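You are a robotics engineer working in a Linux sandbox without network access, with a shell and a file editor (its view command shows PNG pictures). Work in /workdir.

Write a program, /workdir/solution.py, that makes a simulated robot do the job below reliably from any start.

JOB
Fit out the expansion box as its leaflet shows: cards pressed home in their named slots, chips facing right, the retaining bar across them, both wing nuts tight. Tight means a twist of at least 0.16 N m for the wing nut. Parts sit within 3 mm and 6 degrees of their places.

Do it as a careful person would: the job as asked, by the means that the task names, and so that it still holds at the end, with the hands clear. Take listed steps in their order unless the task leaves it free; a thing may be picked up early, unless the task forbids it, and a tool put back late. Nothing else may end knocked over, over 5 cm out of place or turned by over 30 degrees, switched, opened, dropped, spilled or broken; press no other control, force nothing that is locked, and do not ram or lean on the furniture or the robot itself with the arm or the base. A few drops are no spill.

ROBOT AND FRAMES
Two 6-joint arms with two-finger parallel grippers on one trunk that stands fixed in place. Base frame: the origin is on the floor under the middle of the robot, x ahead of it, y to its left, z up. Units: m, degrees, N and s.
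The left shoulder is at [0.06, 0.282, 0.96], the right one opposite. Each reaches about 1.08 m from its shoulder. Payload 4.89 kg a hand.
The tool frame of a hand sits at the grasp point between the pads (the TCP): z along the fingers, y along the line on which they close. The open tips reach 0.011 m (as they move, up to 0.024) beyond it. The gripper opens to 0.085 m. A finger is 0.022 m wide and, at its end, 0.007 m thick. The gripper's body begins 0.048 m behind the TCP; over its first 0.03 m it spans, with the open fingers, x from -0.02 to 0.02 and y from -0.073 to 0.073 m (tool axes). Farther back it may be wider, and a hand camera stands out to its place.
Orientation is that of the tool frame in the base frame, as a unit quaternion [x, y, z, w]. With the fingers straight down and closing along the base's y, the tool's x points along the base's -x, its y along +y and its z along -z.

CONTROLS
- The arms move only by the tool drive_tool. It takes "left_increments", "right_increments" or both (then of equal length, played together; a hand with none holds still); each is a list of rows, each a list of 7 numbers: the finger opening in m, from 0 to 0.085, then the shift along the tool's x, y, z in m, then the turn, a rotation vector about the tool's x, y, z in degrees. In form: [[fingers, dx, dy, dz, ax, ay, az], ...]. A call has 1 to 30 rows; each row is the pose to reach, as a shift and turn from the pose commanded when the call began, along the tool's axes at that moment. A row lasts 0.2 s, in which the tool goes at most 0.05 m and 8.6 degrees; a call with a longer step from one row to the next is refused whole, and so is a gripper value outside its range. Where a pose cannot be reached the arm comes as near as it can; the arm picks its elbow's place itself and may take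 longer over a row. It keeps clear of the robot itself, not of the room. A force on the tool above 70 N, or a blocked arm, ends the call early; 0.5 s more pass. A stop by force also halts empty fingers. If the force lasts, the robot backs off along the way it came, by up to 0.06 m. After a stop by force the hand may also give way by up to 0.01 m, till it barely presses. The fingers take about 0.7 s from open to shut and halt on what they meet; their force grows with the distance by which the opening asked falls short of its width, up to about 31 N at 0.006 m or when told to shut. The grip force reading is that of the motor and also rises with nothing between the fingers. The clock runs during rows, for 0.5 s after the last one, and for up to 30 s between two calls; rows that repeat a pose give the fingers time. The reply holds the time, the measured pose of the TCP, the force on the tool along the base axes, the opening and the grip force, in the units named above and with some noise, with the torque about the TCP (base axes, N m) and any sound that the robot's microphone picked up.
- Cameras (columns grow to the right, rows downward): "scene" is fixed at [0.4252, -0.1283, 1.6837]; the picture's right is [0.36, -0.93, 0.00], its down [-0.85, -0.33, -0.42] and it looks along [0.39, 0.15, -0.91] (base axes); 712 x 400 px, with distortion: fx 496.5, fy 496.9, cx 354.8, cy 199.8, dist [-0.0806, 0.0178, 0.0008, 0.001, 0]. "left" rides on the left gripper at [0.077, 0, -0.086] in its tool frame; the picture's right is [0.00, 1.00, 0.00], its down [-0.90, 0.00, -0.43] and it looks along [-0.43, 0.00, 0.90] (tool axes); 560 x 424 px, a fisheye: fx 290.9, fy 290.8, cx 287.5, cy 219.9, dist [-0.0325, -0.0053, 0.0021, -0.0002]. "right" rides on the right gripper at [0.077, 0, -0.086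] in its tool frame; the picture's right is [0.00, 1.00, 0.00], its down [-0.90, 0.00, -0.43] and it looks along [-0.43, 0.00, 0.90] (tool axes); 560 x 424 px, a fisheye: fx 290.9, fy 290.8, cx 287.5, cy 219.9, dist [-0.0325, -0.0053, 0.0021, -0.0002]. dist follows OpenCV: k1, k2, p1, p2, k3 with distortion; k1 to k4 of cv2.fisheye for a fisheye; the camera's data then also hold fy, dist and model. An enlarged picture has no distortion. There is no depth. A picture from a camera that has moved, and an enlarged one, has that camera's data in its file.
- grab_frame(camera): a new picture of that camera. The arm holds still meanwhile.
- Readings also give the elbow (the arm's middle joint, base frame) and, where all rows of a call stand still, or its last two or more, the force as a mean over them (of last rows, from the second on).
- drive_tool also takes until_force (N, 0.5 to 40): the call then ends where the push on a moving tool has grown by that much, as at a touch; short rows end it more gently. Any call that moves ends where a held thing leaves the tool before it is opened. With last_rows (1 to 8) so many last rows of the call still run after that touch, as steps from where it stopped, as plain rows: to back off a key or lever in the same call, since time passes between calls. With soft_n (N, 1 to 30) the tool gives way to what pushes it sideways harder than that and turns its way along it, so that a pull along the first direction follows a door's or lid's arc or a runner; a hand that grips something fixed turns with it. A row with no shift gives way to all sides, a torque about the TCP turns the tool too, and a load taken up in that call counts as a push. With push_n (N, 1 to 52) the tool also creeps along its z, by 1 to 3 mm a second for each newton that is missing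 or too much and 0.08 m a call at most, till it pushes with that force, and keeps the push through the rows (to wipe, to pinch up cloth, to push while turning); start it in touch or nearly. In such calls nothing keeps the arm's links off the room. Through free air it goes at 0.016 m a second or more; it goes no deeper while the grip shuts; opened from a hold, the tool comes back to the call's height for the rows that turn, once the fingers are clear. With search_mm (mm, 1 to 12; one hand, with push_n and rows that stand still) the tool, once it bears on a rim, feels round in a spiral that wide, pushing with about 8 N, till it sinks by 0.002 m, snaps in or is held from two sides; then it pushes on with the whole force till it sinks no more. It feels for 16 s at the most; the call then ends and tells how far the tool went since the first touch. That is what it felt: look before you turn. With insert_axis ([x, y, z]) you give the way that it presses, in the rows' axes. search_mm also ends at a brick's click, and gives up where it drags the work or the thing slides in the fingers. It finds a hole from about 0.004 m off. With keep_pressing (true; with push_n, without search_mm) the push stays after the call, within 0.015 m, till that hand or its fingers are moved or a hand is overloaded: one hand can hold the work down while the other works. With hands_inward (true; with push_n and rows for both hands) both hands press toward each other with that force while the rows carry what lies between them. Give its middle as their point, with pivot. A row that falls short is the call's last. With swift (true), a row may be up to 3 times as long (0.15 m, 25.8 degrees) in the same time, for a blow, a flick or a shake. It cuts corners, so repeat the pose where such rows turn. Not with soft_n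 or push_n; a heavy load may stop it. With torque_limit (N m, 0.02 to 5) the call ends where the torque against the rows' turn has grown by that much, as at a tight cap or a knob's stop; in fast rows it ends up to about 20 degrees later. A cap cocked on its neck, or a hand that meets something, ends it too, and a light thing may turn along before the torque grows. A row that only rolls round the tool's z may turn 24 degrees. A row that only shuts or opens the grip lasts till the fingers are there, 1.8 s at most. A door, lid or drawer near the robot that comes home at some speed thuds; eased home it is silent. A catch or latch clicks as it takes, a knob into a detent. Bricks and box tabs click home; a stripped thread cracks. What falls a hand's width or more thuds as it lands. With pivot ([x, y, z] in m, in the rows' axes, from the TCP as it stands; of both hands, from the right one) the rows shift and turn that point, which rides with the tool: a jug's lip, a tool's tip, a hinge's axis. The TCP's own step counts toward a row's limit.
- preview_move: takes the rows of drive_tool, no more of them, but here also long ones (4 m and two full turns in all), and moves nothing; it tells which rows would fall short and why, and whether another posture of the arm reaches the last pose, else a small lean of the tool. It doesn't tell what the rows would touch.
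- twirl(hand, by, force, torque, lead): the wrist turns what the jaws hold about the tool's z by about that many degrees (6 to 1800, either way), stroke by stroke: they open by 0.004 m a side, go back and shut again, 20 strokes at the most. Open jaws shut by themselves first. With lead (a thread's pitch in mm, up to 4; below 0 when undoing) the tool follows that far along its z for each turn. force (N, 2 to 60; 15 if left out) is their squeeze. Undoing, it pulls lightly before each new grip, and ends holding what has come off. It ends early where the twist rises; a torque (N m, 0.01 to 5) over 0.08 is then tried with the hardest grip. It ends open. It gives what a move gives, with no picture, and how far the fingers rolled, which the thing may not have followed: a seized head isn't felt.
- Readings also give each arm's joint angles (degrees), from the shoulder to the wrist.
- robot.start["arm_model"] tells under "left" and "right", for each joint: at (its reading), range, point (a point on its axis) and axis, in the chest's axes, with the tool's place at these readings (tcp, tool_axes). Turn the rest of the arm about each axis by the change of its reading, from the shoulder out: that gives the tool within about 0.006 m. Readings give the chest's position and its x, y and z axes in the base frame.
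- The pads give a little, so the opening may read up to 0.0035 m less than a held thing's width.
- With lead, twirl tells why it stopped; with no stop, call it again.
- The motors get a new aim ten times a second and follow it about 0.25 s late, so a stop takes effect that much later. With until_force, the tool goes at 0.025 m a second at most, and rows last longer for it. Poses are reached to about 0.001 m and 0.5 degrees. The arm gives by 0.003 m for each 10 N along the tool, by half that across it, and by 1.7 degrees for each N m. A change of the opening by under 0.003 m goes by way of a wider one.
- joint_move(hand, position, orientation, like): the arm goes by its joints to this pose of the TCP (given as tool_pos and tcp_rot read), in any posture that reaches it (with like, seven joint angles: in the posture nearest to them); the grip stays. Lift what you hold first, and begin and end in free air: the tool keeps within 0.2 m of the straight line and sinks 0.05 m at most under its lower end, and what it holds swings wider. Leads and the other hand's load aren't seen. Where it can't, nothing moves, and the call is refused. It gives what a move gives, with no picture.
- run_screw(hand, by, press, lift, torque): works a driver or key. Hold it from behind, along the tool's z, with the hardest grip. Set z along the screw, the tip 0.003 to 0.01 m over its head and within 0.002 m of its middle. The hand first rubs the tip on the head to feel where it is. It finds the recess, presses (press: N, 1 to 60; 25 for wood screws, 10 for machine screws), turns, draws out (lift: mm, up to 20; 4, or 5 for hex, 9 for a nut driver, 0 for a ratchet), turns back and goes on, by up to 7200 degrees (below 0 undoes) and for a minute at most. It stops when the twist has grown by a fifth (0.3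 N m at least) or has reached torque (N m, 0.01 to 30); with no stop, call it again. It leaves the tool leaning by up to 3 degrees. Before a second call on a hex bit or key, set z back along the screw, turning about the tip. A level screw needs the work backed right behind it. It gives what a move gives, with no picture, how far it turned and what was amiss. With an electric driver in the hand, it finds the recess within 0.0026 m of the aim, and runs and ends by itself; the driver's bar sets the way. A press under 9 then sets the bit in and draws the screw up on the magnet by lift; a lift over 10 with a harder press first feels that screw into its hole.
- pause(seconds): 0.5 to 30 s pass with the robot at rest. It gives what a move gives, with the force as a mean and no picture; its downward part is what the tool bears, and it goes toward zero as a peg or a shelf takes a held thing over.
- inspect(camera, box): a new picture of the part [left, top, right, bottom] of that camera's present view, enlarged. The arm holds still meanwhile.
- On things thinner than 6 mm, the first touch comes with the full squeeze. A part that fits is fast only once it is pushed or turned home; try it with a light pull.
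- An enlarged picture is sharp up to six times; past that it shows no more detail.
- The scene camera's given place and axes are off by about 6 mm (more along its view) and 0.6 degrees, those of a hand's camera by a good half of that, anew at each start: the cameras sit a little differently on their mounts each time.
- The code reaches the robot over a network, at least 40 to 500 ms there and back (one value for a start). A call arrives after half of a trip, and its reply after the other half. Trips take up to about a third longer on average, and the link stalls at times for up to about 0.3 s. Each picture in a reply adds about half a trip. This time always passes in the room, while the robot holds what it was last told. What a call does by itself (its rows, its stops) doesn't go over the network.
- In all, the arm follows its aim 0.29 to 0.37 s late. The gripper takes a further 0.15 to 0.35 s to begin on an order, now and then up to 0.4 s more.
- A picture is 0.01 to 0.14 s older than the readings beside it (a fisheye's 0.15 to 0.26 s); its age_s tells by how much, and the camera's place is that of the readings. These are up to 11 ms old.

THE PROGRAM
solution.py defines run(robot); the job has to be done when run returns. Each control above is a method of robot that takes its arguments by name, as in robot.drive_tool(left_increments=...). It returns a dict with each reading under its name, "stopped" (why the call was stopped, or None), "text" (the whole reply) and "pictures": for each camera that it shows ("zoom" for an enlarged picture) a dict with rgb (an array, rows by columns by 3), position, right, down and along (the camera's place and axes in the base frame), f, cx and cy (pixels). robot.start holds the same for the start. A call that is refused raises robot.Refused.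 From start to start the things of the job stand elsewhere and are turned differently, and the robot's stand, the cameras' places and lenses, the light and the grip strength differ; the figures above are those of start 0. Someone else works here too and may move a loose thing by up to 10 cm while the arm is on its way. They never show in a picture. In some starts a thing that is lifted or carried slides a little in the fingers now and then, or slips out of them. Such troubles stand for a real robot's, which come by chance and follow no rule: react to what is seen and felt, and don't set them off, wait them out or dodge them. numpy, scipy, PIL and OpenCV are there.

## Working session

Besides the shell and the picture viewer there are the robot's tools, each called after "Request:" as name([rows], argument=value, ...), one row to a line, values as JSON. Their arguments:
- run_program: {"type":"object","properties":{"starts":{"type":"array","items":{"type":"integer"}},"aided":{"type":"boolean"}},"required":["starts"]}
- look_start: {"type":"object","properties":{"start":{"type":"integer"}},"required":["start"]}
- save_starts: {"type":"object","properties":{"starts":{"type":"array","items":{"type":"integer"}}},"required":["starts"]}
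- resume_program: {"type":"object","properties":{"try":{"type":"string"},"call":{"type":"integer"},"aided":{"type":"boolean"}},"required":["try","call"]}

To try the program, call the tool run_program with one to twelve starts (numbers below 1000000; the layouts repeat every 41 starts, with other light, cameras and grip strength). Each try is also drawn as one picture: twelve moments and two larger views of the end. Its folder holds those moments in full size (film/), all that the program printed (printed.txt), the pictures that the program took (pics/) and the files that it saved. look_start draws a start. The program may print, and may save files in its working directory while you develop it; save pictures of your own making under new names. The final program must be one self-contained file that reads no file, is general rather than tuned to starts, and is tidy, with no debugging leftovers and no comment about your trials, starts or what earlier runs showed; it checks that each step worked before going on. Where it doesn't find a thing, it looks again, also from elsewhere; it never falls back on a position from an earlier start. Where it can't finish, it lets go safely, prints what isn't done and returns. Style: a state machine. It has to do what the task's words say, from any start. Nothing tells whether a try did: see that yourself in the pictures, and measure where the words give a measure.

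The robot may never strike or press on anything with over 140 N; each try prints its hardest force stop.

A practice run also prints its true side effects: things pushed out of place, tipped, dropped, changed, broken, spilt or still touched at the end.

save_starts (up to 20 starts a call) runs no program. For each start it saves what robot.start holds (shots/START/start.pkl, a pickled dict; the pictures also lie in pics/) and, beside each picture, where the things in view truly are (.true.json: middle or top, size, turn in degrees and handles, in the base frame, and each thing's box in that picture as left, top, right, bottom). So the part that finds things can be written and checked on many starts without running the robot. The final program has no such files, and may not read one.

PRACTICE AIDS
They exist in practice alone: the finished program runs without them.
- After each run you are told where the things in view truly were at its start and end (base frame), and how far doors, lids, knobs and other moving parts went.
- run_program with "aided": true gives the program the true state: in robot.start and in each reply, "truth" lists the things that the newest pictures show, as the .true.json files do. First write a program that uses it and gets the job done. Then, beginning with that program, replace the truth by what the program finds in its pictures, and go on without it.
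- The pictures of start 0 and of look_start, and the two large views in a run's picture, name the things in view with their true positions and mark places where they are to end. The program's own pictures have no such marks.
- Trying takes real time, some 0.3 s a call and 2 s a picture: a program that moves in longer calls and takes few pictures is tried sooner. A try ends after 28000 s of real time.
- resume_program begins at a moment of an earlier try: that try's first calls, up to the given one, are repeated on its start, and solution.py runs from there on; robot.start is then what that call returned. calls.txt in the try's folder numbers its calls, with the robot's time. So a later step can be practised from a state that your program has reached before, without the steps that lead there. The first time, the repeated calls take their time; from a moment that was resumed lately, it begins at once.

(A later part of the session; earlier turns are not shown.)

```bash
cd /workdir/dev; cat src/a_head.py src/b_robot.py; cat lg.sh; cat z_dev.py
```

```text
"""Fits out the expansion box: five cards, the retaining bar, two wing nuts.

Poses are 4 x 4 matrices, in the base frame unless named otherwise; units are m, degrees and N.
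A solid is a pair of corners (low, high) of a block in its owner's frame.
"""
import itertools
from dataclasses import dataclass, field, replace
from functools import cache, cached_property
from operator import attrgetter, itemgetter

import cv2
import numpy as np
from numpy.linalg import inv, norm
from scipy.spatial.transform import Rotation

UP = np.array([0.0, 0.0, 1.0])
NO_POINTS = np.zeros((0, 3))
RANK = itemgetter(0)        # options are compared by their first entry


# ---------------------------------------------------------------------------------------- poses

def pose(position=(0, 0, 0), turn=(0, 0, 0)):
    """A pose from a position and a rotation vector."""
    result = np.eye(4)
    result[:3, :3] = cv2.Rodrigues(np.radians(np.array(turn, float)))[0]
    result[:3, 3] = position
    return result


def level(position, yaw):
    return pose(position, UP * yaw)


def put(frame, points):
    """Points given in a frame, as that frame's parent sees them."""
    return np.asarray(points, float) @ frame[:3, :3].T + frame[:3, 3]


def shifted(frame, shift):
    return pose(shift) @ frame


def turned(frame, point, turn):
    """A pose turned about a point of the base frame."""
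    return pose(point, turn) @ pose(-np.asarray(point)) @ frame


def turn_of(frame):
    return Rotation.from_matrix(frame[:3, :3]).as_rotvec(degrees=True)


def tilt(frame):
    """How far a pose's z is from straight up."""
    return np.degrees(np.arccos(np.clip(frame[2, 2], -1, 1)))


def heading(vector):
    return np.degrees(np.arctan2(vector[1], vector[0]))


def direction(yaw):
    return np.array([np.cos(np.radians(yaw)), np.sin(np.radians(yaw)), 0.0])


def between(first, last, share):
    """The pose so far along the straight way from one pose to another."""
    result = first @ pose(turn=share * turn_of(inv(first) @ last))
    result[:3, 3] += share * (last[:3, 3] - first[:3, 3])
    return result


def tool_pose(point, yaw, lean=0.0, depth=0.0):
    """The tool with its fingers down and its camera facing along yaw. A lean tips the fingers
    that way too. The point lies on the tool's axis, depth beyond the TCP."""
    return level(point, yaw) @ pose(turn=(0, 180 - lean, 0)) @ pose((0, 0, -depth))


# --------------------------------------------------------------------------------------- solids

def block(x, y, z):
    """A solid from three spans; a single number stands for a span of that much each way."""
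    return np.array([(-s, s) if np.isscalar(s) else sorted(s) for s in (x, y, z)], float).T


def corners(solids):
    return np.array([c for solid in solids for c in itertools.product(*solid.T)])


def shell(solids, spacing=0.008):
    """Points spread over the faces of solids."""
    points = []
    for low, high in solids:
        steps = [np.linspace(a, b, int((b - a) / spacing) + 2) for a, b in zip(low, high)]
        grid = np.stack(np.meshgrid(*steps), -1).reshape(-1, 3)
        points.append(grid[((grid == low) | (grid == high)).any(1)])
    return np.concatenate(points)


def distance(points, solids, most):
    """The least distance from points to solids, up to a most; below 0 where one lies inside."""
    points = np.ascontiguousarray(points.T)
    for low, high in solids:
        out = np.maximum(low[:, None] - points, points - high[:, None])
        out = out[:, out.max(0) < most]
        most = (norm(np.maximum(out, 0), axis=0) + np.minimum(out.max(0), 0)).min(initial=most)
    return most


def gap_to(things, points, most):
    """The same for things, each a pose with its solids."""
    return min((distance(put(inv(frame), points), solids, most) for frame, solids in things), default=most)


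def entry(eye, rays, solids):
    """How many times its length each ray must be drawn out from the eye to meet a solid."""
    solids = np.asarray(solids)
    a, b = ((solids[:, k] - eye) / (rays[:, None] + 1e-12) for k in (0, 1))
    enter, leave = np.minimum(a, b).max(2), np.maximum(a, b).min(2)
    return np.where((enter < leave) & (enter > 0), enter, np.inf).min(1)


def hidden(eye, points, solids):
    """Which points have a solid between them and the eye."""
    return entry(eye, points - eye, solids) < 1 - 0.0015 / norm(points - eye, axis=1)


def filling(solids, spacing):
    """Grains that fill solids. A grain is two vectors: its place and its areas as seen along x, y and z."""
    grains = []
    for low, high in solids:
        size = high - low
        cells = list(itertools.product(*[(np.arange(count) + 0.5) / count for count in np.ceil(size / spacing)]))
        grains += [(low + size * cell, size.prod() / size / len(cells)) for cell in cells]
    return np.array(grains)


def rectangle(x, y):
    (x0, y0, _), (x1, y1, _) = block(x, y, 0)
    return [(x0, y0), (x1, y0), (x1, y1), (x0, y1)]


def circle(radius, x=0.0, count=16):
    """A counter-clockwise outline whose sides touch a circle."""
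    reach = radius / np.cos(np.pi / count)
    return [(reach * direction(yaw))[:2] + (x, 0) for yaw in np.arange(count) * 360 / count]


def prism(outline, top, bottom=None, spacing=0.004, frame=np.eye(4)):
    """Edge samples of an outline (counter-clockwise; clockwise for a hole) drawn out along z.
    A sample is four vectors: its place, its direction and the normals of the two faces that meet there."""
    def line(first, last, *faces):
        count = max(1, round(norm(last - first) / spacing))
        return [(first + (last - first) * (k + 0.5) / count, (last - first) / norm(last - first), *faces)
                for k in range(count)]

    points = np.c_[outline, np.zeros(len(outline))]
    sides = np.cross(np.roll(points, -1, 0) - points, UP)
    sides /= norm(sides, axis=1, keepdims=True)
    samples = []
    for first, last, side, earlier in zip(points, np.roll(points, -1, 0), sides, np.roll(sides, 1, 0)):
        samples += line(first + top * UP, last + top * UP, UP, UP if bottom is None else side)
        if bottom is not None:
            samples += line(first + bottom * UP, last + bottom * UP, -UP, side)
            if top - bottom > spacing and side @ earlier < 0.5:
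                samples += line(first + bottom * UP, first + top * UP, side, earlier)
    samples = np.array(samples) @ frame[:3, :3].T
    samples[:, 0] += frame[:3, 3]
    return samples


def stressed(edges, axis, weight):
    """Edge samples in which those that run along an axis count so many times."""
    return np.repeat(edges, np.where(np.abs(edges[:, 1, axis]) > 0.9, weight, 1), axis=0)


def patch(colour, xs, ys, z):
    """Spots of a colour on a grid. A spot is two vectors: its place and its colour."""
    return np.array([((x, y, z), colour) for x in xs for y in ys], float)


# ------------------------------------------------------------------------------------ the robot

SIDES = {"left": 1, "right": -1}
SHOULDER = np.array([0.06, -0.42, 0.96])     # on the right arm's first axis; the left mirrors it
UPPER_ARM, FOREARM = 0.425, 0.392
WRIST_ASIDE, WRIST_AHEAD, WRIST_TO_TCP = 0.134, 0.1, 0.242
LINK_RADIUS = 0.055
ROLL_RANGE = 172.0
CAMERA_MOUNT = pose((0.077, 0, -0.087), (0, -25.5, 0)) @ pose(turn=(0, 0, 90))
WIDE_OPEN = 0.085


@dataclass
class Posture:
    slack: float            # reach left over; below 0 the pose is out of reach
    folded: bool            # the elbow is bent too far, or leans back toward the trunk
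    cramped: bool           # the wrist is nearly straight, or wrist or hand is close to the other arm's shoulder
    swing: float            # heading of the arm's plane
    roll: float             # the last joint, counted about the tool's z
    links: np.ndarray       # points along the wrist and the forearm


def posture(side, tool):
    """How an arm stands for a pose of its tool, elbow up."""
    mirror = np.array([1.0, -side, 1.0])
    x, z = tool[:3, 0] * mirror, tool[:3, 2] * mirror
    wrist = tool[:3, 3] * mirror - WRIST_TO_TCP * z - SHOULDER
    radius = max(norm(wrist[:2]), WRIST_ASIDE)
    swing = heading(wrist) - np.degrees(np.arcsin(WRIST_ASIDE / radius))
    ahead, aside = direction(swing), direction(swing + 90)
    link = np.cross(z, aside)
    straightness = norm(link)
    link /= straightness
    bend = wrist - WRIST_AHEAD * link
    end = bend - WRIST_ASIDE * aside
    span = norm(end)
    lift = np.arctan2(end[2], end @ ahead) + np.arccos(np.clip(
        (span ** 2 + UPPER_ARM ** 2 - FOREARM ** 2) / (2 * span * UPPER_ARM), -1, 1))
    elbow = UPPER_ARM * (np.cos(lift) * ahead + np.sin(lift) * UP)
    links = np.vstack([np.linspace(wrist + 0.06 * z, wrist, 2), np.linspace(wrist, bend, 3)[1:],
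                       np.linspace(bend, end, 3)[1:], np.linspace(end, elbow, 7)[1:]])
    roll = np.degrees(np.arctan2(np.cross(x, link) @ z, -x @ link))
    others = np.vstack([links, wrist + WRIST_TO_TCP * z])[:, :2] + (0, 2 * SHOULDER[1])
    cramped = straightness < 0.4 or norm(others, axis=1).min() < 0.31
    return Posture(UPPER_ARM + FOREARM - span, span < 0.25 or lift > np.radians(122), cramped,
                   -side * swing, -side * roll, (links + SHOULDER) * mirror)


def tip_depth(opening):
    """How far the finger tips reach beyond the TCP."""
    return np.interp(opening, (0.025, 0.04, 0.055, 0.07, 0.085), (0.024, 0.0232, 0.021, 0.017, 0.011))


def hand_solids(opening):
    return hand_shape(round(opening, 3))[0]


def hand_points(opening):
    return hand_shape(round(opening, 3))[1]


@cache
def hand_shape(opening):
    """The solids of a hand and points all over them, in the tool's frame."""
    half, tip, knuckles = opening / 2, tip_depth(opening), min(0.065 + 0.11 * opening, 0.073)
    solids = [block(0.039, 0.039, (-0.16, -0.075)), block(0.02, 0.045, (-0.08, -0.048)),
              block(0.0145, knuckles, (-0.09, -0.048)),
              block((0.03, 0.1), 0.024, (-0.118, -0.082)), block((-0.052, 0), 0.03, (-0.125, -0.083))]
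    links = ((0.011, 0.007, 0), (0.0115, 0.0135, 0.005), (0.0195, 0.017, 0.04), (0.0145, 0.035, 0.044),
             (0.0145, 0.046, 0.06))       # half the width, the thickness, and how far behind the tip it begins
    solids += [block(width, (sign * half, sign * min(half + thickness, 0.075)), (-0.05, tip - back))
               for sign in (1, -1) for width, thickness, back in links]
    return np.array(solids), np.unique(shell(solids, 0.012), axis=0)
#!/bin/bash
# compact logs of a batch: lg.sh 036 [max lines]
cd /workdir/runs
for d in $1_*; do echo "== $d"; grep -v "find_box\|survey\|finish\|heard\|is in place\|is tight\|give_up\|search/examine\|commanded pose is now" $d/dev.txt | awk '!(/LOOSE/ && match($0,/share 0\.[0-4]/))' | sed -E "s/wing nut/nut/g; s/retaining //g; s/ c[0-9]+ / /; s/TROUBLE /T /; s/ at \[[^]]*\] err/ err/; s/NO GRASP ([a-z ]*) .*/NO GRASP \1/; s/\{'name'.*'centre': (\[[^]]*\]).*'yaw': ([-0-9.]*), 'tilt': ([0-9]*).*/\1 \2 \3/; s/ +/ /g; s/makeshift/mk/; s/_run_code\///" | grep -v "lies where no\|is not to be found\|hand_over [a-z]* [a-z]* [a-z]*$\|side_views\|read_card\|take True\|had to be pushed\|^[0-9]*s shove [a-z]* [a-z]* [a-z]*$" | cut -c1-135 | head -${2:-60}; done


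# ================= dev: logging only
import pickle, traceback, time, sys, zlib
np.set_printoptions(precision=1, suppress=True, linewidth=200, floatmode='fixed')
CUR=[None]; LOG=[]; FITS=[]; TR={'now':[]}; CLOCK=[0,0]; JOB=[None]; VERBOSE=False; STOP=None; SKIP=()
DEV=open('dev.txt','w')
def say(*a): print(f'{CLOCK[0]:.0f}s c{CLOCK[1]}',*a,file=DEV,flush=True)
P=print
def print(*a,**k):
    if k: P(*a,**k)
    else: say(*a)
class Spy:
    def __init__(s,r): s.r=r; s.start=r.start; s.Refused=r.Refused; s.take(r.start)
    def take(s,rep):
        CLOCK[0]=rep.get('time_s',CLOCK[0])
        if rep.get('truth') is not None: TR['now']=rep['truth']
        if rep.get('stopped') and 'as much as was asked' not in rep['stopped'] and 'amount asked' not in rep['stopped']: say('stopped:',rep['stopped'])
        for l in rep['text'].splitlines():
            if 'short by' in l or 'out of reach' in l: say(l,rep['left_joint angles'],rep['right_joint angles'])
            if l.startswith('heard') and l.strip() not in('heard: snap','heard: pop'): say(l)
    def __getattr__(s,n):
        def f(**k):
            CLOCK[1]+=1; rep=getattr(s.r,n)(**k); s.take(rep); return rep
        return f
def chain():
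    return [f.name for f in traceback.extract_stack() if f.name not in('<module>','run','_vinit','chain','_locate','<listcomp>','<genexpr>')][-6:]
_vi=View.__init__
def _vinit(self,arm,picture,cast=None):
    if cast is not None: return _vi(self,arm,picture,cast)
    _vi(self,arm,picture); j=JOB[0]; self.n=len(LOG); self.truth=TR['now']
    LOG.append(dict(tag=chain(),part=j and j.part and j.part.name,hand=arm.name,pic=dict(picture),tool=arm.tool,width=arm.width,truth=TR['now'],clock=list(CLOCK),
        held=arm.held if arm.load else None,hands=self.hands,mount=arm.mount,balance=arm.balance,box=j and j.box,backdrop=j and j.backdrop))
View.__init__=_vinit
def who(model):
    if model is BOX: return 'expansion box',None
    for p in JOB[0].parts:
        if p.model is model: return ('wing nut' if p.shape is NUT else p.name),p.shape
    p=CUR[0]
    if p.shape.loose is model or model is BAR_ON_EDGE: return ('wing nut' if p.shape is NUT else p.name),p.shape
    return '?',None
def versus(name,shape,place,truth):
    ts=[t for t in truth if t['name']==name]
    if not ts: return ''
    c=put(place,{None:(0,-.0085,.06),CARD:(0,0,-.043),BAR:(0,0,-.004),NUT:(0,0,.0083)}[shape])
    t=min(ts,key=lambda t:norm(c-t['centre'])); dy=(heading(place[:3,0])-t['yaw']+90)%180-90
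    return f"err {(c-t['centre'])*1000} yaw {dy:.1f} tilt {np.degrees(np.arccos(np.clip(place[2,2],-1,1))):.1f}/{t['tilt']}", norm(c-t['centre'])>.002 or abs(dy)>(4 if shape is NUT else 1.6) and t['tilt']<10
_loc=locate
def _locate(views,model,guess,spread,blockers=()):
    place,share=_loc(views,model,guess,spread,blockers); name,shape=who(model); ch=chain()
    FITS.append(dict(views=[v.n for v in views],name=name,guess=guess,spread=spread,blockers=blockers,place=place,share=share,tag=ch,tools=[v.tool for v in views],mount=views[0].arm.mount))
    FITS[-1]['loose']=bool(shape and model is shape.loose)
    if 'calibrate_camera' in ch or 'rated' in ch: return place,share
    v=versus(name,shape,place,views[-1].truth); d=inv(guess)@place
    if VERBOSE or share<model.trust+.04*(len(views)==1) or v and v[1] and 'side_views' not in ch or norm(d[:3,3])>.004 and 'measure_held' in ch:
        say(f'fit{len(FITS)-1} v{views[-1].n}','/'.join(ch[-3:]),views[0].arm.name,name,f'share {share:.2f}','moved',d[:3,3]*1000,turn_of(d),v and v[0])
    return place,share
locate=_locate
_ll=locate_loose
def locate_loose(clues,shape,point,blockers,table):
    t0=time.time(); share,place=_ll(clues,shape,point,blockers,table); name=who(shape.loose)[0]; v=versus(name,shape,place,clues[-1].view.truth)
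    FITS.append(dict(FITS[-1],place=place,share=share,guess=pose(point)))
    say(f'LOOSE fit{len(FITS)-1} v{clues[0].view.n}-{clues[-1].view.n}',name,f'share {share:.2f} at',point*1000,v and v[0],f'{time.time()-t0:.0f}s')
    return share,place
def desc(g): return f'{"firm" if g.firm else "makeshift"} w{g.width*1000:.0f} at {put(g.tool,UP*tip_depth(g.width))*1000} lean {180-tilt(g.tool):.0f} cost {g.cost:.2f}'
NOTURN=False; DROP=None; NDROP=1
class DJob(Job):
    def run_nut_down(self):
        return self.next_part if NOTURN else Job.run_nut_down(self)
    def choose_shove(self,part):
        t0=time.time(); r=Job.choose_shove(self,part)
        if r is None: say('NO SHOVE'); self.tries+=7*GALLERY
        else: say('shove plan',r[0].name,'from',put(r[1],UP*.024)*1000,f'lean {180-tilt(r[1]):.0f} by',r[2]*1000,f'{time.time()-t0:.0f}s')
        return r
    def choose_grasp(self,part,place,*a):
        CUR[0]=part; t0=time.time(); r=Job.choose_grasp(self,part,place,*a)
        if place is not part.pose: return r
        if r[1] is None: say('NO GRASP',part.name,part.pose.round(5).tolist()); return r
        _,arm,g=r
        if not g.firm or part.misses or tilt(part.pose)>4 or tilt(g.tool)<155 or time.time()-t0>8: say('grasp',part.name,arm.name,desc(g),f'world lean {180-tilt(part.pose@g.tool):.0f} {time.time()-t0:.0f}s')
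        return r
    def choose_meeting(self,giver):
        t0=time.time(); place,g=Job.choose_meeting(self,giver); say('meeting',place[:3,3]*1000,f'tilt {tilt(place):.0f}',desc(g),f'gap {hand_gap(giver.hold(),g)*1000:.0f} {time.time()-t0:.0f}s'); return place,g
    def choose_spot(self,arm):
        t0=time.time(); P_=Job.choose_spot(self,arm); say('spot',P_[:3,3]*1000,f'tilt {tilt(P_):.0f} lean {180-tilt(P_@inv(arm.held)):.0f} {time.time()-t0:.0f}s'); return P_
    def take(self,arm,grasp,place):
        ok=Job.take(self,arm,grasp,place)
        if not ok or not grasp.firm: say('take',ok,f'width {arm.width*1000:.1f}/{grasp.width*1000:.1f}',arm.force)
        return ok
    def carry(self):
        arm,part=self.arm,self.part
        if DROP and DROP(part) and getattr(part,'dropped',0)<NDROP and (NDROP==1 or arm.grasp.firm):
            part.dropped=getattr(part,'dropped',0)+1; self.tries=0; rng=np.random.default_rng(int(abs(self.box[0,3]*1e6)+len(LOG)))
            seat=self.best_seat(arm,part,arm.hold(),self.obstacles())[1]; seat=self.box@part.seat if seat is None else seat
            goal=self.raised(arm,seat@inv(arm.held),arm.width,arm.cargo()); rows=[]
            old=arm.drive; arm.drive=lambda tools,**k: rows.extend(tools)
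            self.travel(arm,goal); del arm.drive
            k=int(rng.uniform(0,1)*len(rows)); arm.drive(rows[:k+1]); arm.opening=arm.width+.006; arm.drive([arm.aim]); part.go_missing(arm.tool@arm.held); arm.load=None
            raise Trouble('DROPPED on purpose')
        return Job.carry(self)
    def search(self,part):
        CUR[0]=part; place=Job.search(self,part)
        if place is None: say('NOT FOUND',part.name,[t for t in TR['now'] if t['name'] in part.name][:1]); self.tries+=4*GALLERY
        return place
    def give_up(self):
        if not GALLERY or self.part is None or any(a.load for a in self.arms): return Job.give_up(self)
        say('SKIPPED',self.part.name); self.part.done=True; self.part.lost=None; self.tries=0; self.part=next((p for p in self.parts if not p.done),None)
        return self.find_part if self.part else self.finish
GALLERY=False; CAP=2200
def run(robot):
    job=DJob(Spy(robot)); JOB[0]=job; state=job.find_box; t0=time.time(); n=0
    for p in job.parts:
        if p.name in SKIP: p.done=True
    job.part=next(p for p in job.parts if not p.done)
    try:
        while state:
            if VERBOSE or state.__name__ not in('find_part','pick','carry','press_card','lower_bar','check_seat','next_part','start_nut','try_thread','run_nut_down','recover','take_stock'): say(state.__name__,job.part and job.part.name,job.arm.name)
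            CUR[0]=job.part
            if STOP and STOP(job,state) or CLOCK[0]>CAP: break
            try: state=state()
            except Trouble as t: say('TROUBLE',state.__name__,t); n+=1; state=job.recover
    except Exception as e: traceback.print_exc(file=DEV); DEV.flush(); P('CRASH',repr(e))
    finally:
        P(n,'troubles; left:',[p.name for p in job.parts if not p.done],CLOCK,len(LOG),'views',f'{time.time()-t0:.0f}s real')
        pickle.dump((LOG,FITS),open('log.pkl','wb'))
```

```bash
cd /workdir/dev; cat src/c_parts.py src/d_arm.py
```

```text
# ------------------------------------------------------------------------------------ the parts
# Box: origin on the table under the tub's middle, slots along x, labels on the -y side.
# Card: origin on top of the handle, chips toward +x. Bar: origin on its top, length along x.
# Nut: origin under the hub, wings along x.

TABLE_HEIGHT = 0.74          # a first guess; it is measured on the box
# Colours are shares of red, green and blue, less a third each, with the box's cream as white.
COLOURS = {"memory": (-0.115, 0.125, -0.01), "video": (-0.145, -0.04, 0.185), "sound": (0.24, -0.12, -0.12),
           "disk": (0.15, 0.065, -0.215), "printer": (-0.03, -0.13, 0.16)}    # in the order of slots and steps
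GREEN, STEEL, WOOD = COLOURS["memory"], (-0.022, -0.002, 0.024), (0.07, 0.007, -0.077)
SLOT_X = {name: 0.036 * (index - 2) for index, name in enumerate(COLOURS)}
POST_X = (-0.104, 0.104)
MAIN_BOARD, RIM, GUIDE_TOP, STUD_TOP = 0.0117, 0.062, 0.066, 0.119
LABEL_Y = (-0.07854, -0.06466)
CARD_HOME, CARD_IN_HOLDER, CARD_HEIGHT, BOARD_HEIGHT = 0.104, 0.091, 0.086, 0.077
BAR_HOME, BAR_ON_REST, BAR_THICKNESS = 0.113, 0.023, 0.008
HUB_HEIGHT, HUB_WIDTH, WING_HEIGHT, WING_SPAN = 0.009, 0.013, 0.017, 0.033

BOX_SOLIDS = np.array(
    [block(0.115, (-0.08, -0.06), (0, RIM)), block(0.115, (0.06, 0.0628), (0, RIM))]
    + [block((s * 0.112, s * 0.115), 0.06, (0, RIM)) for s in (1, -1)]
    + [block((x - r, x + r), r, (0, top)) for x in POST_X
       for r, top in ((0.0055, 0.103), (0.003, STUD_TOP))]
    + [block((x - 0.005, x + 0.005), (s * 0.051, s * 0.06), (0, GUIDE_TOP))
       for x in SLOT_X.values() for s in (1, -1)])
TUB_SOLIDS = np.array([block(0.112, 0.06, (0, MAIN_BOARD))]
                      + [block((x - 0.005, x + 0.005), (-0.042, 0.022), (0, 0.025)) for x in SLOT_X.values()])
CARD_SOLIDS = np.array([block(0.006, 0.027, (-0.016, 0)), block(0.0008, 0.055, (-BOARD_HEIGHT, -0.008)),
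                        block(0.0008, (-0.038, 0.018), (-CARD_HEIGHT, -BOARD_HEIGHT))])
BAR_SOLIDS = np.array([block(0.114, 0.01, (-BAR_THICKNESS, 0))])
NUT_SOLIDS = np.array([block(0.0045, 0.0045, (0, HUB_HEIGHT))]
                      + [block((s * 0.009, s * 0.015), 0.0015, (0.006, 0.015)) for s in (1, -1)])
HOLDER_SOLIDS = np.array([block(0.03, 0.045, (-CARD_IN_HOLDER, -0.067))])    # the stretch around one card
REST_SOLIDS = np.array([block(0.08, 0.025, (-BAR_ON_REST, -0.018))]
                       + [block((s * 0.062, s * 0.078), 0.025, (-0.018, -BAR_THICKNESS)) for s in (1, -1)])


@dataclass(eq=False)
class Model:
    """What a camera is to see of a thing."""
    solids: np.ndarray
    edges: np.ndarray
    spots: np.ndarray
    trust: float            # the share of its edges that a true fit bears out


NO_SPOTS = np.zeros((0, 2, 3))
BOX = Model(
    BOX_SOLIDS,
    np.concatenate([prism(rectangle((x - 0.01644, x + 0.01644), LABEL_Y), RIM) for x in SLOT_X.values()]
                   + [stressed(prism(outline, z, spacing=0.006), 1, 2) for outline, z in (
                       (rectangle(0.1149, (-0.08, 0.0628)), RIM), (rectangle(0.112, 0.06), RIM),
                       (rectangle(0.0921, 0.0361), MAIN_BOARD))]),
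    np.concatenate([patch(0.7 * np.array(COLOURS[name]), x + np.linspace(-0.013, 0.013, 3), (-0.076, -0.067), RIM)
                    for name, x in SLOT_X.items()]
                   + [patch(GREEN, (-0.054, -0.018, 0.018, 0.054), (-0.015, 0.015), MAIN_BOARD)]),
    0.45)

CARD_EDGES = stressed(np.concatenate([prism(rectangle(0.0058, 0.0267), -0.0003, -0.0155),
                                      prism(rectangle(0.0008, 0.0551), -0.008, -BOARD_HEIGHT)]), 0, 5)
BAR_MODEL = Model(
    BAR_SOLIDS,
    np.concatenate([stressed(prism(rectangle(0.114, 0.01), 0, -0.0077, 0.005), 1, 2)]
                   + [prism(circle(0.00385, x)[::-1], 0) for x in POST_X]),
    patch(STEEL, np.linspace(-0.094, 0.094, 9), (-0.006, 0.006), 0), 0.74)
WING = [(0.0063, 0.0018), (0.012, 0.004), (0.0165, 0.01), (0.0165, 0.015), (0.014, 0.017), (0.01, 0.016),
        (0.0053, 0.0087)]
NUT_MODEL = Model(
    NUT_SOLIDS,
    np.concatenate([prism(circle(0.00575), HUB_HEIGHT), prism(circle(0.00306), HUB_HEIGHT), prism(circle(0.007), 0)]
                   + [prism(WING, 0.0016, -0.0016, 0.0015, level((0, 0, 0), yaw) @ pose(turn=(90, 0, 0))) for yaw in (0, 180)]),
    NO_SPOTS, 0.8)


# Models for a part that may show any of its sides.
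UPSIDE_DOWN = pose(turn=(0, 180, 0))
CARD_OUTLINE = [(-0.0551, -0.008), (-0.0551, -BOARD_HEIGHT), (-0.038, -BOARD_HEIGHT), (-0.038, -CARD_HEIGHT),
                (0.018, -CARD_HEIGHT), (0.018, -BOARD_HEIGHT), (0.0551, -BOARD_HEIGHT), (0.0551, -0.008)]
LOOSE_CARD = Model(
    CARD_SOLIDS,
    np.concatenate([prism(rectangle(0.0058, 0.0267), -0.0003, -0.0155, 0.002),
                    prism(CARD_OUTLINE, 0.0008, -0.0008, frame=level((0, 0, 0), 90) @ pose(turn=(90, 0, 0)))]),
    NO_SPOTS, 0.6)
LOOSE_BAR = Model(
    BAR_SOLIDS,
    np.concatenate([BAR_MODEL.edges] + [prism(circle(0.00385, x)[::-1], 0.0077, frame=UPSIDE_DOWN) for x in POST_X]),
    NO_SPOTS, 0.56)
BAR_ON_EDGE = Model(         # its sides mirror the table, so that only the face on top is to be seen
    BAR_SOLIDS,
    stressed(prism(rectangle(0.114, 0.0042), 0.01, frame=pose((0, 0, -0.004), (-90, 0, 0))), 2, 3),
    np.array([((x, 0.01, -0.004), STEEL) for x in np.linspace(-0.108, 0.108, 19)]), 0.7)
LOOSE_NUT = Model(
    np.vstack([NUT_SOLIDS, [block(0.0064, 0.0028, (0, 0.001))]]),
    np.concatenate([NUT_MODEL.edges] + [prism(circle(radius), 0, frame=UPSIDE_DOWN) for radius in (0.007, 0.0035)]),
    NO_SPOTS, 0.77)


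def card_model(colour):
    return Model(CARD_SOLIDS, CARD_EDGES, np.concatenate(
        [patch(colour, (-0.0045, 0.0045), np.linspace(-0.024, 0.024, 7), 0),
         patch(colour, (0,), (-0.05, -0.04, 0.04, 0.05), -0.008)]), 0.66)


@dataclass(eq=False)
class Grasp:
    tool: np.ndarray        # the tool's pose in the part's frame
    width: float            # of the part between the pads
    opening: float          # of the fingers as they come and go
    cost: float
    firm: bool = False      # it serves to set the part in, not just to take it up or to pass it on


def firm_grasps(point, yaw, most_lean, width, room, cost, sink=0.0, corner=0.0):
    """Grasps from above, leaning either way and with the camera on either side. The finger tips pass
    the point by sink; where they lean, it lies by corner below their middle."""
    tools = [tool_pose(point, yaw, lean, tip_depth(width) - sink) @ pose((-corner * min(lean / 15, 1), 0, 0))
             for lean in range(0, most_lean + 1, 5)]
    return [Grasp(level((0, 0, 0), side) @ tool @ level((0, 0, 0), roll), width, width + room, cost, True)
            for tool in tools for side in (0, 180) for roll in (0, 180)]


def pinches(shape, face, width, room, cost):
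    """Grasps from all round of two opposite faces, given as the flat solid midway between them.
    The more of them the pads cover, and the nearer to the part's middle, the less a grasp costs."""
    size = np.ptp(face, axis=0)
    frame = pose(face.mean(0), ((0, 0, 90), (0, 0, 0), (90, 0, 0))[size.argmin()])
    marks = shell([face], np.sort(size)[1] / 16)
    hand, whole = [*hand_solids(width + 0.003), *hand_solids(width + room)], np.sort(size)[1:].prod()
    found = []
    for turn in range(0, 360, 15):
        aim = frame @ pose(turn=(0, turn, 0))
        across, _, along = put(inv(aim), marks).T
        for offset in np.linspace(-1, 1, 7 if whole > 1e-4 else 3) * (across.max() + 0.0045):
            under, least = np.abs(across - offset) < 0.01, min(4e-5, 0.4 * whole)
            for tip in along[under].min() + np.array([0.003, 0.0042, 0.006, 0.009, 0.014, 0.022, 0.032]):
                tool, covered = aim @ pose((offset, 0, tip - tip_depth(width))), under & (along < tip - 0.0005)
                area = whole * covered.mean()
                if area > least and distance(put(inv(tool), shape.skin), hand, 0.001) > 0.0008:
                    lever = norm(marks[covered].mean(0) - shape.middle)
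                    price = cost + 4 * lever + 0.7 * max(1 - area / min(whole, 4e-4), 0)
                    found += [Grasp(tool @ level((0, 0, 0), roll), width, width + room, price) for roll in (0, 180)]
                    least = 1.35 * area
    return found


def askew(shape, grasp):
    """Grasps like this one with the hand tipped sideways, so that one finger reaches deeper."""
    for skew in (-27, -18, -9, 9, 18, 27) if grasp.width > 0.015 else (-12, 12):
        tip = np.array([0, -np.sign(skew) * grasp.width / 2, tip_depth(grasp.width)])
        tool = grasp.tool @ pose(tip, (skew, 0, 0)) @ pose(-tip)
        x, y, z = put(inv(tool), shape.skin).T
        y = y[(np.abs(x) < 0.011) & (z < tip[2]) & (np.abs(y) < grasp.opening / 2)]
        if len(y):
            tool, narrower = tool @ pose((0, y.min() / 2 + y.max() / 2, 0)), max(grasp.width - np.ptp(y), 0)
            other = Grasp(tool, grasp.width - narrower, grasp.opening - narrower, grasp.cost + 0.5 + abs(skew) / 25)
            if narrower < 0.12 * grasp.width + 0.003 \
                    and distance(put(inv(tool), shape.skin), hand_solids(other.opening), 0.001) > 0.0008:
                yield other


def nut_pinches(place):
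    """Grasps from all round of a nut that lies anyhow, with the finger tips right down on the ground.
    The best take the wing tips and come from the nut's top, for they let the hand stand it up."""
    for skew in sorted(range(-180, 180, 15), key=lambda skew: abs(np.sin(np.radians(skew)))):
        frame = level((0, 0, 0), heading(place[:3, 0]) + 90 + skew)
        x, y, z = put(inv(frame) @ place, NUT_MODEL.edges[:, 0]).T
        width, touch = np.ptp(y), x[y < y.min() + 0.001].mean() / 2 + x[y > y.max() - 0.001].mean() / 2
        for (sink, cost), lean in itertools.product(((0.0012, 0), (-0.0008, 0.5)), range(0, 41, 10)):
            corner = (touch - np.interp(lean, (0, 10, 40), (0.011, 0.004, 0.001)), y.min() + width / 2, z.min() - sink)
            tool = inv(place) @ frame @ tool_pose(corner, 0, lean, tip_depth(width)) @ pose((-0.011, 0, 0))
            cost += max(112 - tilt(tool), 0) / 15 if skew % 180 == 0 else 4 + min(abs(skew % 90 - 90), skew % 90) / 45
            yield from (Grasp(tool @ level((0, 0, 0), roll), width, width + 0.009, cost) for roll in (0, 180))


CARD_GRASPS = [grasp for sink, cost in ((0.025, 0), (0.02, 0.1), (0.014, 0.3), (0.008, 0.6))
               for grasp in firm_grasps((0, 0, -0.008), 90, 30, 0.012, 0.01, cost, sink)]
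BAR_GRASPS = [grasp for z, reach, cost in ((-0.013, 0.047, 0), (-0.006, 0.075, 0.7))
              for x in np.linspace(-reach, reach, 5)
              for grasp in firm_grasps((x, 0, z), 0, 30, 0.02, 0.016, cost + abs(x) * 5, 0, 0.008)]
NUT_GRASPS = [grasp for yaw, width, cost in ((90, WING_SPAN, 0), (0, HUB_WIDTH, 0.3), (20, HUB_WIDTH, 0.8),
                                            (-20, HUB_WIDTH, 0.8))
              for grasp in firm_grasps((0, 0, 0.002), yaw, 40, width, 0.013, cost, 0, 0.008)]
# A face that may be pinched comes with the part's width there, the room for the fingers, and a cost.
CARD_FACES = [(block(0, 0.027, (-0.016, 0)), 0.012, 0.012, 0),
              (block(0, 0.055, (-BOARD_HEIGHT, -0.008)), 0.0045, 0.018, 0.1),
              (block(0, 0.055, (-BOARD_HEIGHT, -0.008)), 0.0045, 0.009, 0.6),
              (block(0.006, 0, (-0.016, 0)), 0.0534, 0.012, 0),
              (block(0.006, 0, (-0.016, 0)), 0.0534, 0.006, 0.7),
              (block(0.006, 0.027, (-0.008, -0.008)), 0.016, 0.012, 0.4),
              (block(0.006, 0.027, (-0.008, -0.008)), 0.016, 0.006, 1.1),
              (block(0.0008, (0.027, 0.055), (-0.0425, -0.0425)), 0.069, 0.009, 0.9),
              (block(0.0008, (-0.055, -0.038), (-0.0425, -0.0425)), 0.069, 0.009, 0.9),
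              (block(0.0008, (0.018, 0.027), (-0.0385, -0.0385)), BOARD_HEIGHT, 0.008, 1.1),
              (block(0.0008, (-0.01, -0.01), (-CARD_HEIGHT, -BOARD_HEIGHT)), 0.056, 0.009, 0.9)]
BAR_FACES = [(block(0.105, 0, (-BAR_THICKNESS, 0)), 0.02, 0.016, 0),
             (block(0.105, 0.01, (-0.004, -0.004)), BAR_THICKNESS, 0.016, 0)]


@dataclass(eq=False)
class Shape:
    """What all parts of a kind share."""
    solids: np.ndarray
    loose: Model
    grasps: list            # with which it can be set in
    faces: list             # by which it can at least be taken up or passed on
    rest: float             # height of the origin over the table where the part is laid out
    stand: np.ndarray       # solids of what it is laid out on
    lift: float             # how far it must rise there to be free
    entry: float            # how far over its place it first meets the box
    release: float          # how far over its place it is let go
    play: tuple             # how far it may shift and turn in the fingers
    turns: tuple            # the yaws in which it fits its place
    sweep: tuple = (0,)     # yaws that it passes through while it is set in

    @cached_property
    def points(self):
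        return shell(self.solids, 0.015)

    @cached_property
    def skin(self):
        return shell(self.solids, 0.003)

    @cached_property
    def middle(self):
        return corners(self.solids).min(0) / 2 + corners(self.solids).max(0) / 2

    @cached_property
    def half(self):
        return np.ptp(corners(self.solids), axis=0) / 2

    @cached_property
    def radius(self):
        return norm(corners(self.solids) - self.middle, axis=1).max()

    @cached_property
    def makeshifts(self):
        square = [grasp for face in self.faces for grasp in pinches(self, *face)]
        return sorted(square + [other for grasp in square for other in askew(self, grasp)], key=attrgetter("cost"))

    @cached_property
    def grains(self):
        return filling(self.solids, min(self.radius / 6, 0.0115))

    @cached_property
    def area(self):
        """The most that it shows of itself."""
        return self.grains[:, 1].sum(0).max()


CARD = Shape(CARD_SOLIDS, LOOSE_CARD, CARD_GRASPS, CARD_FACES, CARD_IN_HOLDER, HOLDER_SOLIDS, lift=0.092,
             entry=GUIDE_TOP + BOARD_HEIGHT - CARD_HOME, release=0, play=(0.0015, 0.004, 0.016, 5, 1, 1), turns=(0,))
BAR = Shape(BAR_SOLIDS, LOOSE_BAR, BAR_GRASPS, BAR_FACES, BAR_ON_REST, REST_SOLIDS, lift=0.03,
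            entry=STUD_TOP + BAR_THICKNESS - BAR_HOME, release=0.006, play=(0.004, 0.0015, 0.012, 1.5, 6, 1),
            turns=(0, 180))
NUT = Shape(NUT_SOLIDS, LOOSE_NUT, NUT_GRASPS, [], 0, (), lift=0.03,
            entry=STUD_TOP - BAR_HOME, release=STUD_TOP - BAR_HOME, play=(0.0015, 0.003, 0.01, 10, 3, 3),
            turns=tuple(range(0, 360, 15)), sweep=(0, -45, -90))


@dataclass(eq=False)
class Part:
    name: str
    shape: Shape
    seat: np.ndarray            # its place, in the box's frame
    model: Model
    colour: tuple
    origin: np.ndarray = None   # where it was first seen
    pose: np.ndarray = None     # where it is; None while that is not known
    lost: np.ndarray = None     # the point at which it went missing
    failed: list = field(default_factory=list)      # grasps that did not work, and makeshifts that were used
    shoved: list = field(default_factory=list)      # directions in which it was pushed
    misses: int = 0             # tries to set it in that did not work
    seated: bool = False
    done: bool = False

    def cost(self, grasp):
        """A grasp counts for less with each one like it that did not work."""
        return grasp.cost + 0.5 * sum(norm(turn_of(inv(grasp.tool) @ failed.tool)) < 20 for failed in self.failed)

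    def go_missing(self, place):
        self.pose, self.lost, self.seated = None, put(place, self.shape.middle), False


def parts_in_order():
    return ([Part(f"{name} card", CARD, pose((SLOT_X[name], 0, CARD_HOME)), card_model(colour), colour)
             for name, colour in COLOURS.items()]
            + [Part("retaining bar", BAR, pose((0, 0, BAR_HOME)), BAR_MODEL, STEEL)]
            + [Part(f"{side} wing nut", NUT, pose((x, 0, BAR_HOME)), NUT_MODEL, STEEL)
               for side, x in zip(("left", "right"), POST_X)])


# ------------------------------------------------------------------------------- arm and camera

class Trouble(Exception):
    """A step did not work out; the state machine looks again and repeats it."""


class Arm:
    """One arm with its gripper and camera. aim is the pose last commanded, tool the one measured."""

    def __init__(self, robot, name):
        self.robot, self.name, self.side = robot, name, SIDES[name]
        self.shoulder = SHOULDER * (1, -self.side, 1)
        self.partner = None     # the other arm
        self.lens = robot.start["pictures"][name]
        self.mount, self.balance, self.calibrated = CAMERA_MOUNT, np.float32([0.92, 0.965, 1.125]), False
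        self.heard = ""
        self.note(robot.start)
        self.aim, self.opening, self.still = self.tool, min(self.width, WIDE_OPEN), True
        self.trail = []         # the way back, after a move that was barred
        self.load = None        # the part in the fingers
        self.grasp = None       # how it was taken
        self.held = None        # its pose in the tool's frame
        self.slipped = False    # there was a sign that it has left the fingers

    def note(self, reply):
        self.tool = pose(reply[f"{self.name}_tool_pos"])
        self.tool[:3, :3] = Rotation.from_quat(reply[f"{self.name}_tcp_rot"]).as_matrix()
        self.width = reply[f"{self.name}_grip_width"]
        self.force = np.array(reply.get(f"{self.name}_mean force", reply[f"{self.name}_contact_force"]))
        self.moment = np.array(reply[f"{self.name}_moment"])
        self.heard += " ".join(line for line in reply["text"].splitlines() if line.startswith("heard"))

    def posture(self, tool):
        return posture(self.side, tool)

    def cargo(self):
        """Points on what the hand holds, in the tool's frame."""
        return put(self.held, self.load.shape.points) if self.load else NO_POINTS

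    def hold(self):
        """The grasp as it has turned out."""
        return replace(self.grasp, tool=inv(self.held))

    def has_lost_hold(self):
        """Shut fingers are enough to tell, unless they held a mere board."""
        return self.width < 0.001 and (self.slipped or self.grasp.width > 0.007)

    def drive(self, tools, **options):
        """Runs through poses, one to a row. Returns whether a touch or a twist ended it early."""
        while tools:
            steps = [inv(self.aim) @ tool for tool in tools[:30]]
            steps = list(itertools.takewhile(lambda step: norm(turn_of(step)) < 170, steps))
            rows = [[float(v) for v in (self.opening, *step[:3, 3], *turn_of(step))] for step in steps]
            reply = self.robot.drive_tool(**{f"{self.name}_increments": rows}, **options)
            self.note(reply)
            way, tools = [self.aim, *tools[:len(rows)]], tools[len(rows):]
            self.aim, self.still = way[-1], False
            miss = inv(self.aim) @ self.tool
            short = "short by" in reply["text"] and (norm(miss[:3, 3]) > 0.004 or norm(turn_of(miss)) > 2.5)
            if reply["stopped"] or short:
                self.aim = self.tool
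            self.slipped = "held thing left" in str(reply["stopped"])
            if self.load and (self.slipped or self.has_lost_hold()):
                raise Trouble(f"the {self.load.name} slipped out of the {self.name} hand")
            if reply["stopped"] and options:
                return True
            if reply["stopped"] or short:
                self.trail = way[np.argmin([norm(tool - self.tool) for tool in way])::-1][:4]
                raise Trouble(f"the {self.name} arm: {reply['stopped'] or 'a move fell short'}")
        return False

    def move(self, *goals, step=0.04, rest=2, **options):
        """Goes straight from pose to pose, then stands still for some rows."""
        tools = [self.aim]
        for goal in goals:
            start = tools[-1]
            change = inv(start) @ goal
            count = int(np.ceil(max(norm(change[:3, 3]) / step, norm(turn_of(change)) / 8) - 1e-6))
            tools += [between(start, goal, (k + 1) / count) for k in range(count)]
        return self.drive(tools[1:] + [goals[-1]] * rest, **options)

    def back_off(self):
        trail, self.trail = self.trail, []
        if trail:
            self.move(*trail, step=0.02)

    def shift(self, shift, **options):
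        return self.move(shifted(self.aim, shift), **options)

    def feel(self, shift, force=4.0, step=0.004):
        """Moves by a shift unless something bars the way; a passing jolt does not count."""
        goal = shifted(self.aim, shift)
        for _ in range(5):
            before = self.tool[:3, 3]
            if not self.move(goal, step=step, rest=0, until_force=force):
                return True
            if (self.tool[:3, 3] - before) @ shift < 0.001 * norm(shift):
                break
        return False

    def roll(self, angle, goal=None, **options):
        """Turns about the tool's z, by any angle, and ends at a goal close to that if there is one."""
        angles = np.linspace(0, angle, int(abs(angle) / 18) + 2)[1:]
        tools = [self.aim @ level((0, 0, 0), part) for part in angles]
        if goal is not None:
            tools += [between(tools[-1], goal, 0.5), goal]
        return self.drive(tools, **options)

    def come_to_rest(self):
        """Waits in free air until the tool stands still."""
        if not self.still:
            for _ in range(4):
                before = self.tool
                self.wait()
                if norm((self.tool - before)[:3, 3]) < 0.0005:
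                    break
            self.aim, self.still = self.tool, True

    def settle(self, goal, point):
        """Brings the measured pose to a goal, judged at a point of the tool's frame."""
        for _ in range(4):
            self.come_to_rest()
            error = put(goal, point) - put(self.tool, point)
            if norm(error[:2]) < 0.0004 and abs(error[2]) < 0.001 and norm(turn_of(goal @ inv(self.tool))) < 0.5:
                return
            self.move(goal, rest=1)

    def grip(self, opening):
        self.opening = opening
        self.drive([self.aim])

    def wait(self, seconds=0.5):
        self.note(self.robot.pause(seconds=seconds))

    def whole_view(self):
        self.come_to_rest()
        return View(self, self.robot.grab_frame(camera=self.name)["pictures"][self.name])

    def view(self, points, margin=0.01):
        """An enlarged picture that takes in the points."""
        self.come_to_rest()
        local = put(inv(self.tool @ self.mount), points)
        pixels = project(self.lens, local)
        size = np.array(self.lens["rgb"].shape[1::-1])
        half = np.ptp(pixels, axis=0).max() / 2 + margin * self.lens["f"] / norm(local, axis=1).min()
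        half = np.clip(half, 40, 190)
        middle = np.clip((pixels.min(0) + pixels.max(0)) / 2, half, size - half)
        box = [int(v) for v in (*(middle - half), *(middle + half))]
        return View(self, self.robot.inspect(camera=self.name, box=box)["pictures"]["zoom"])
```

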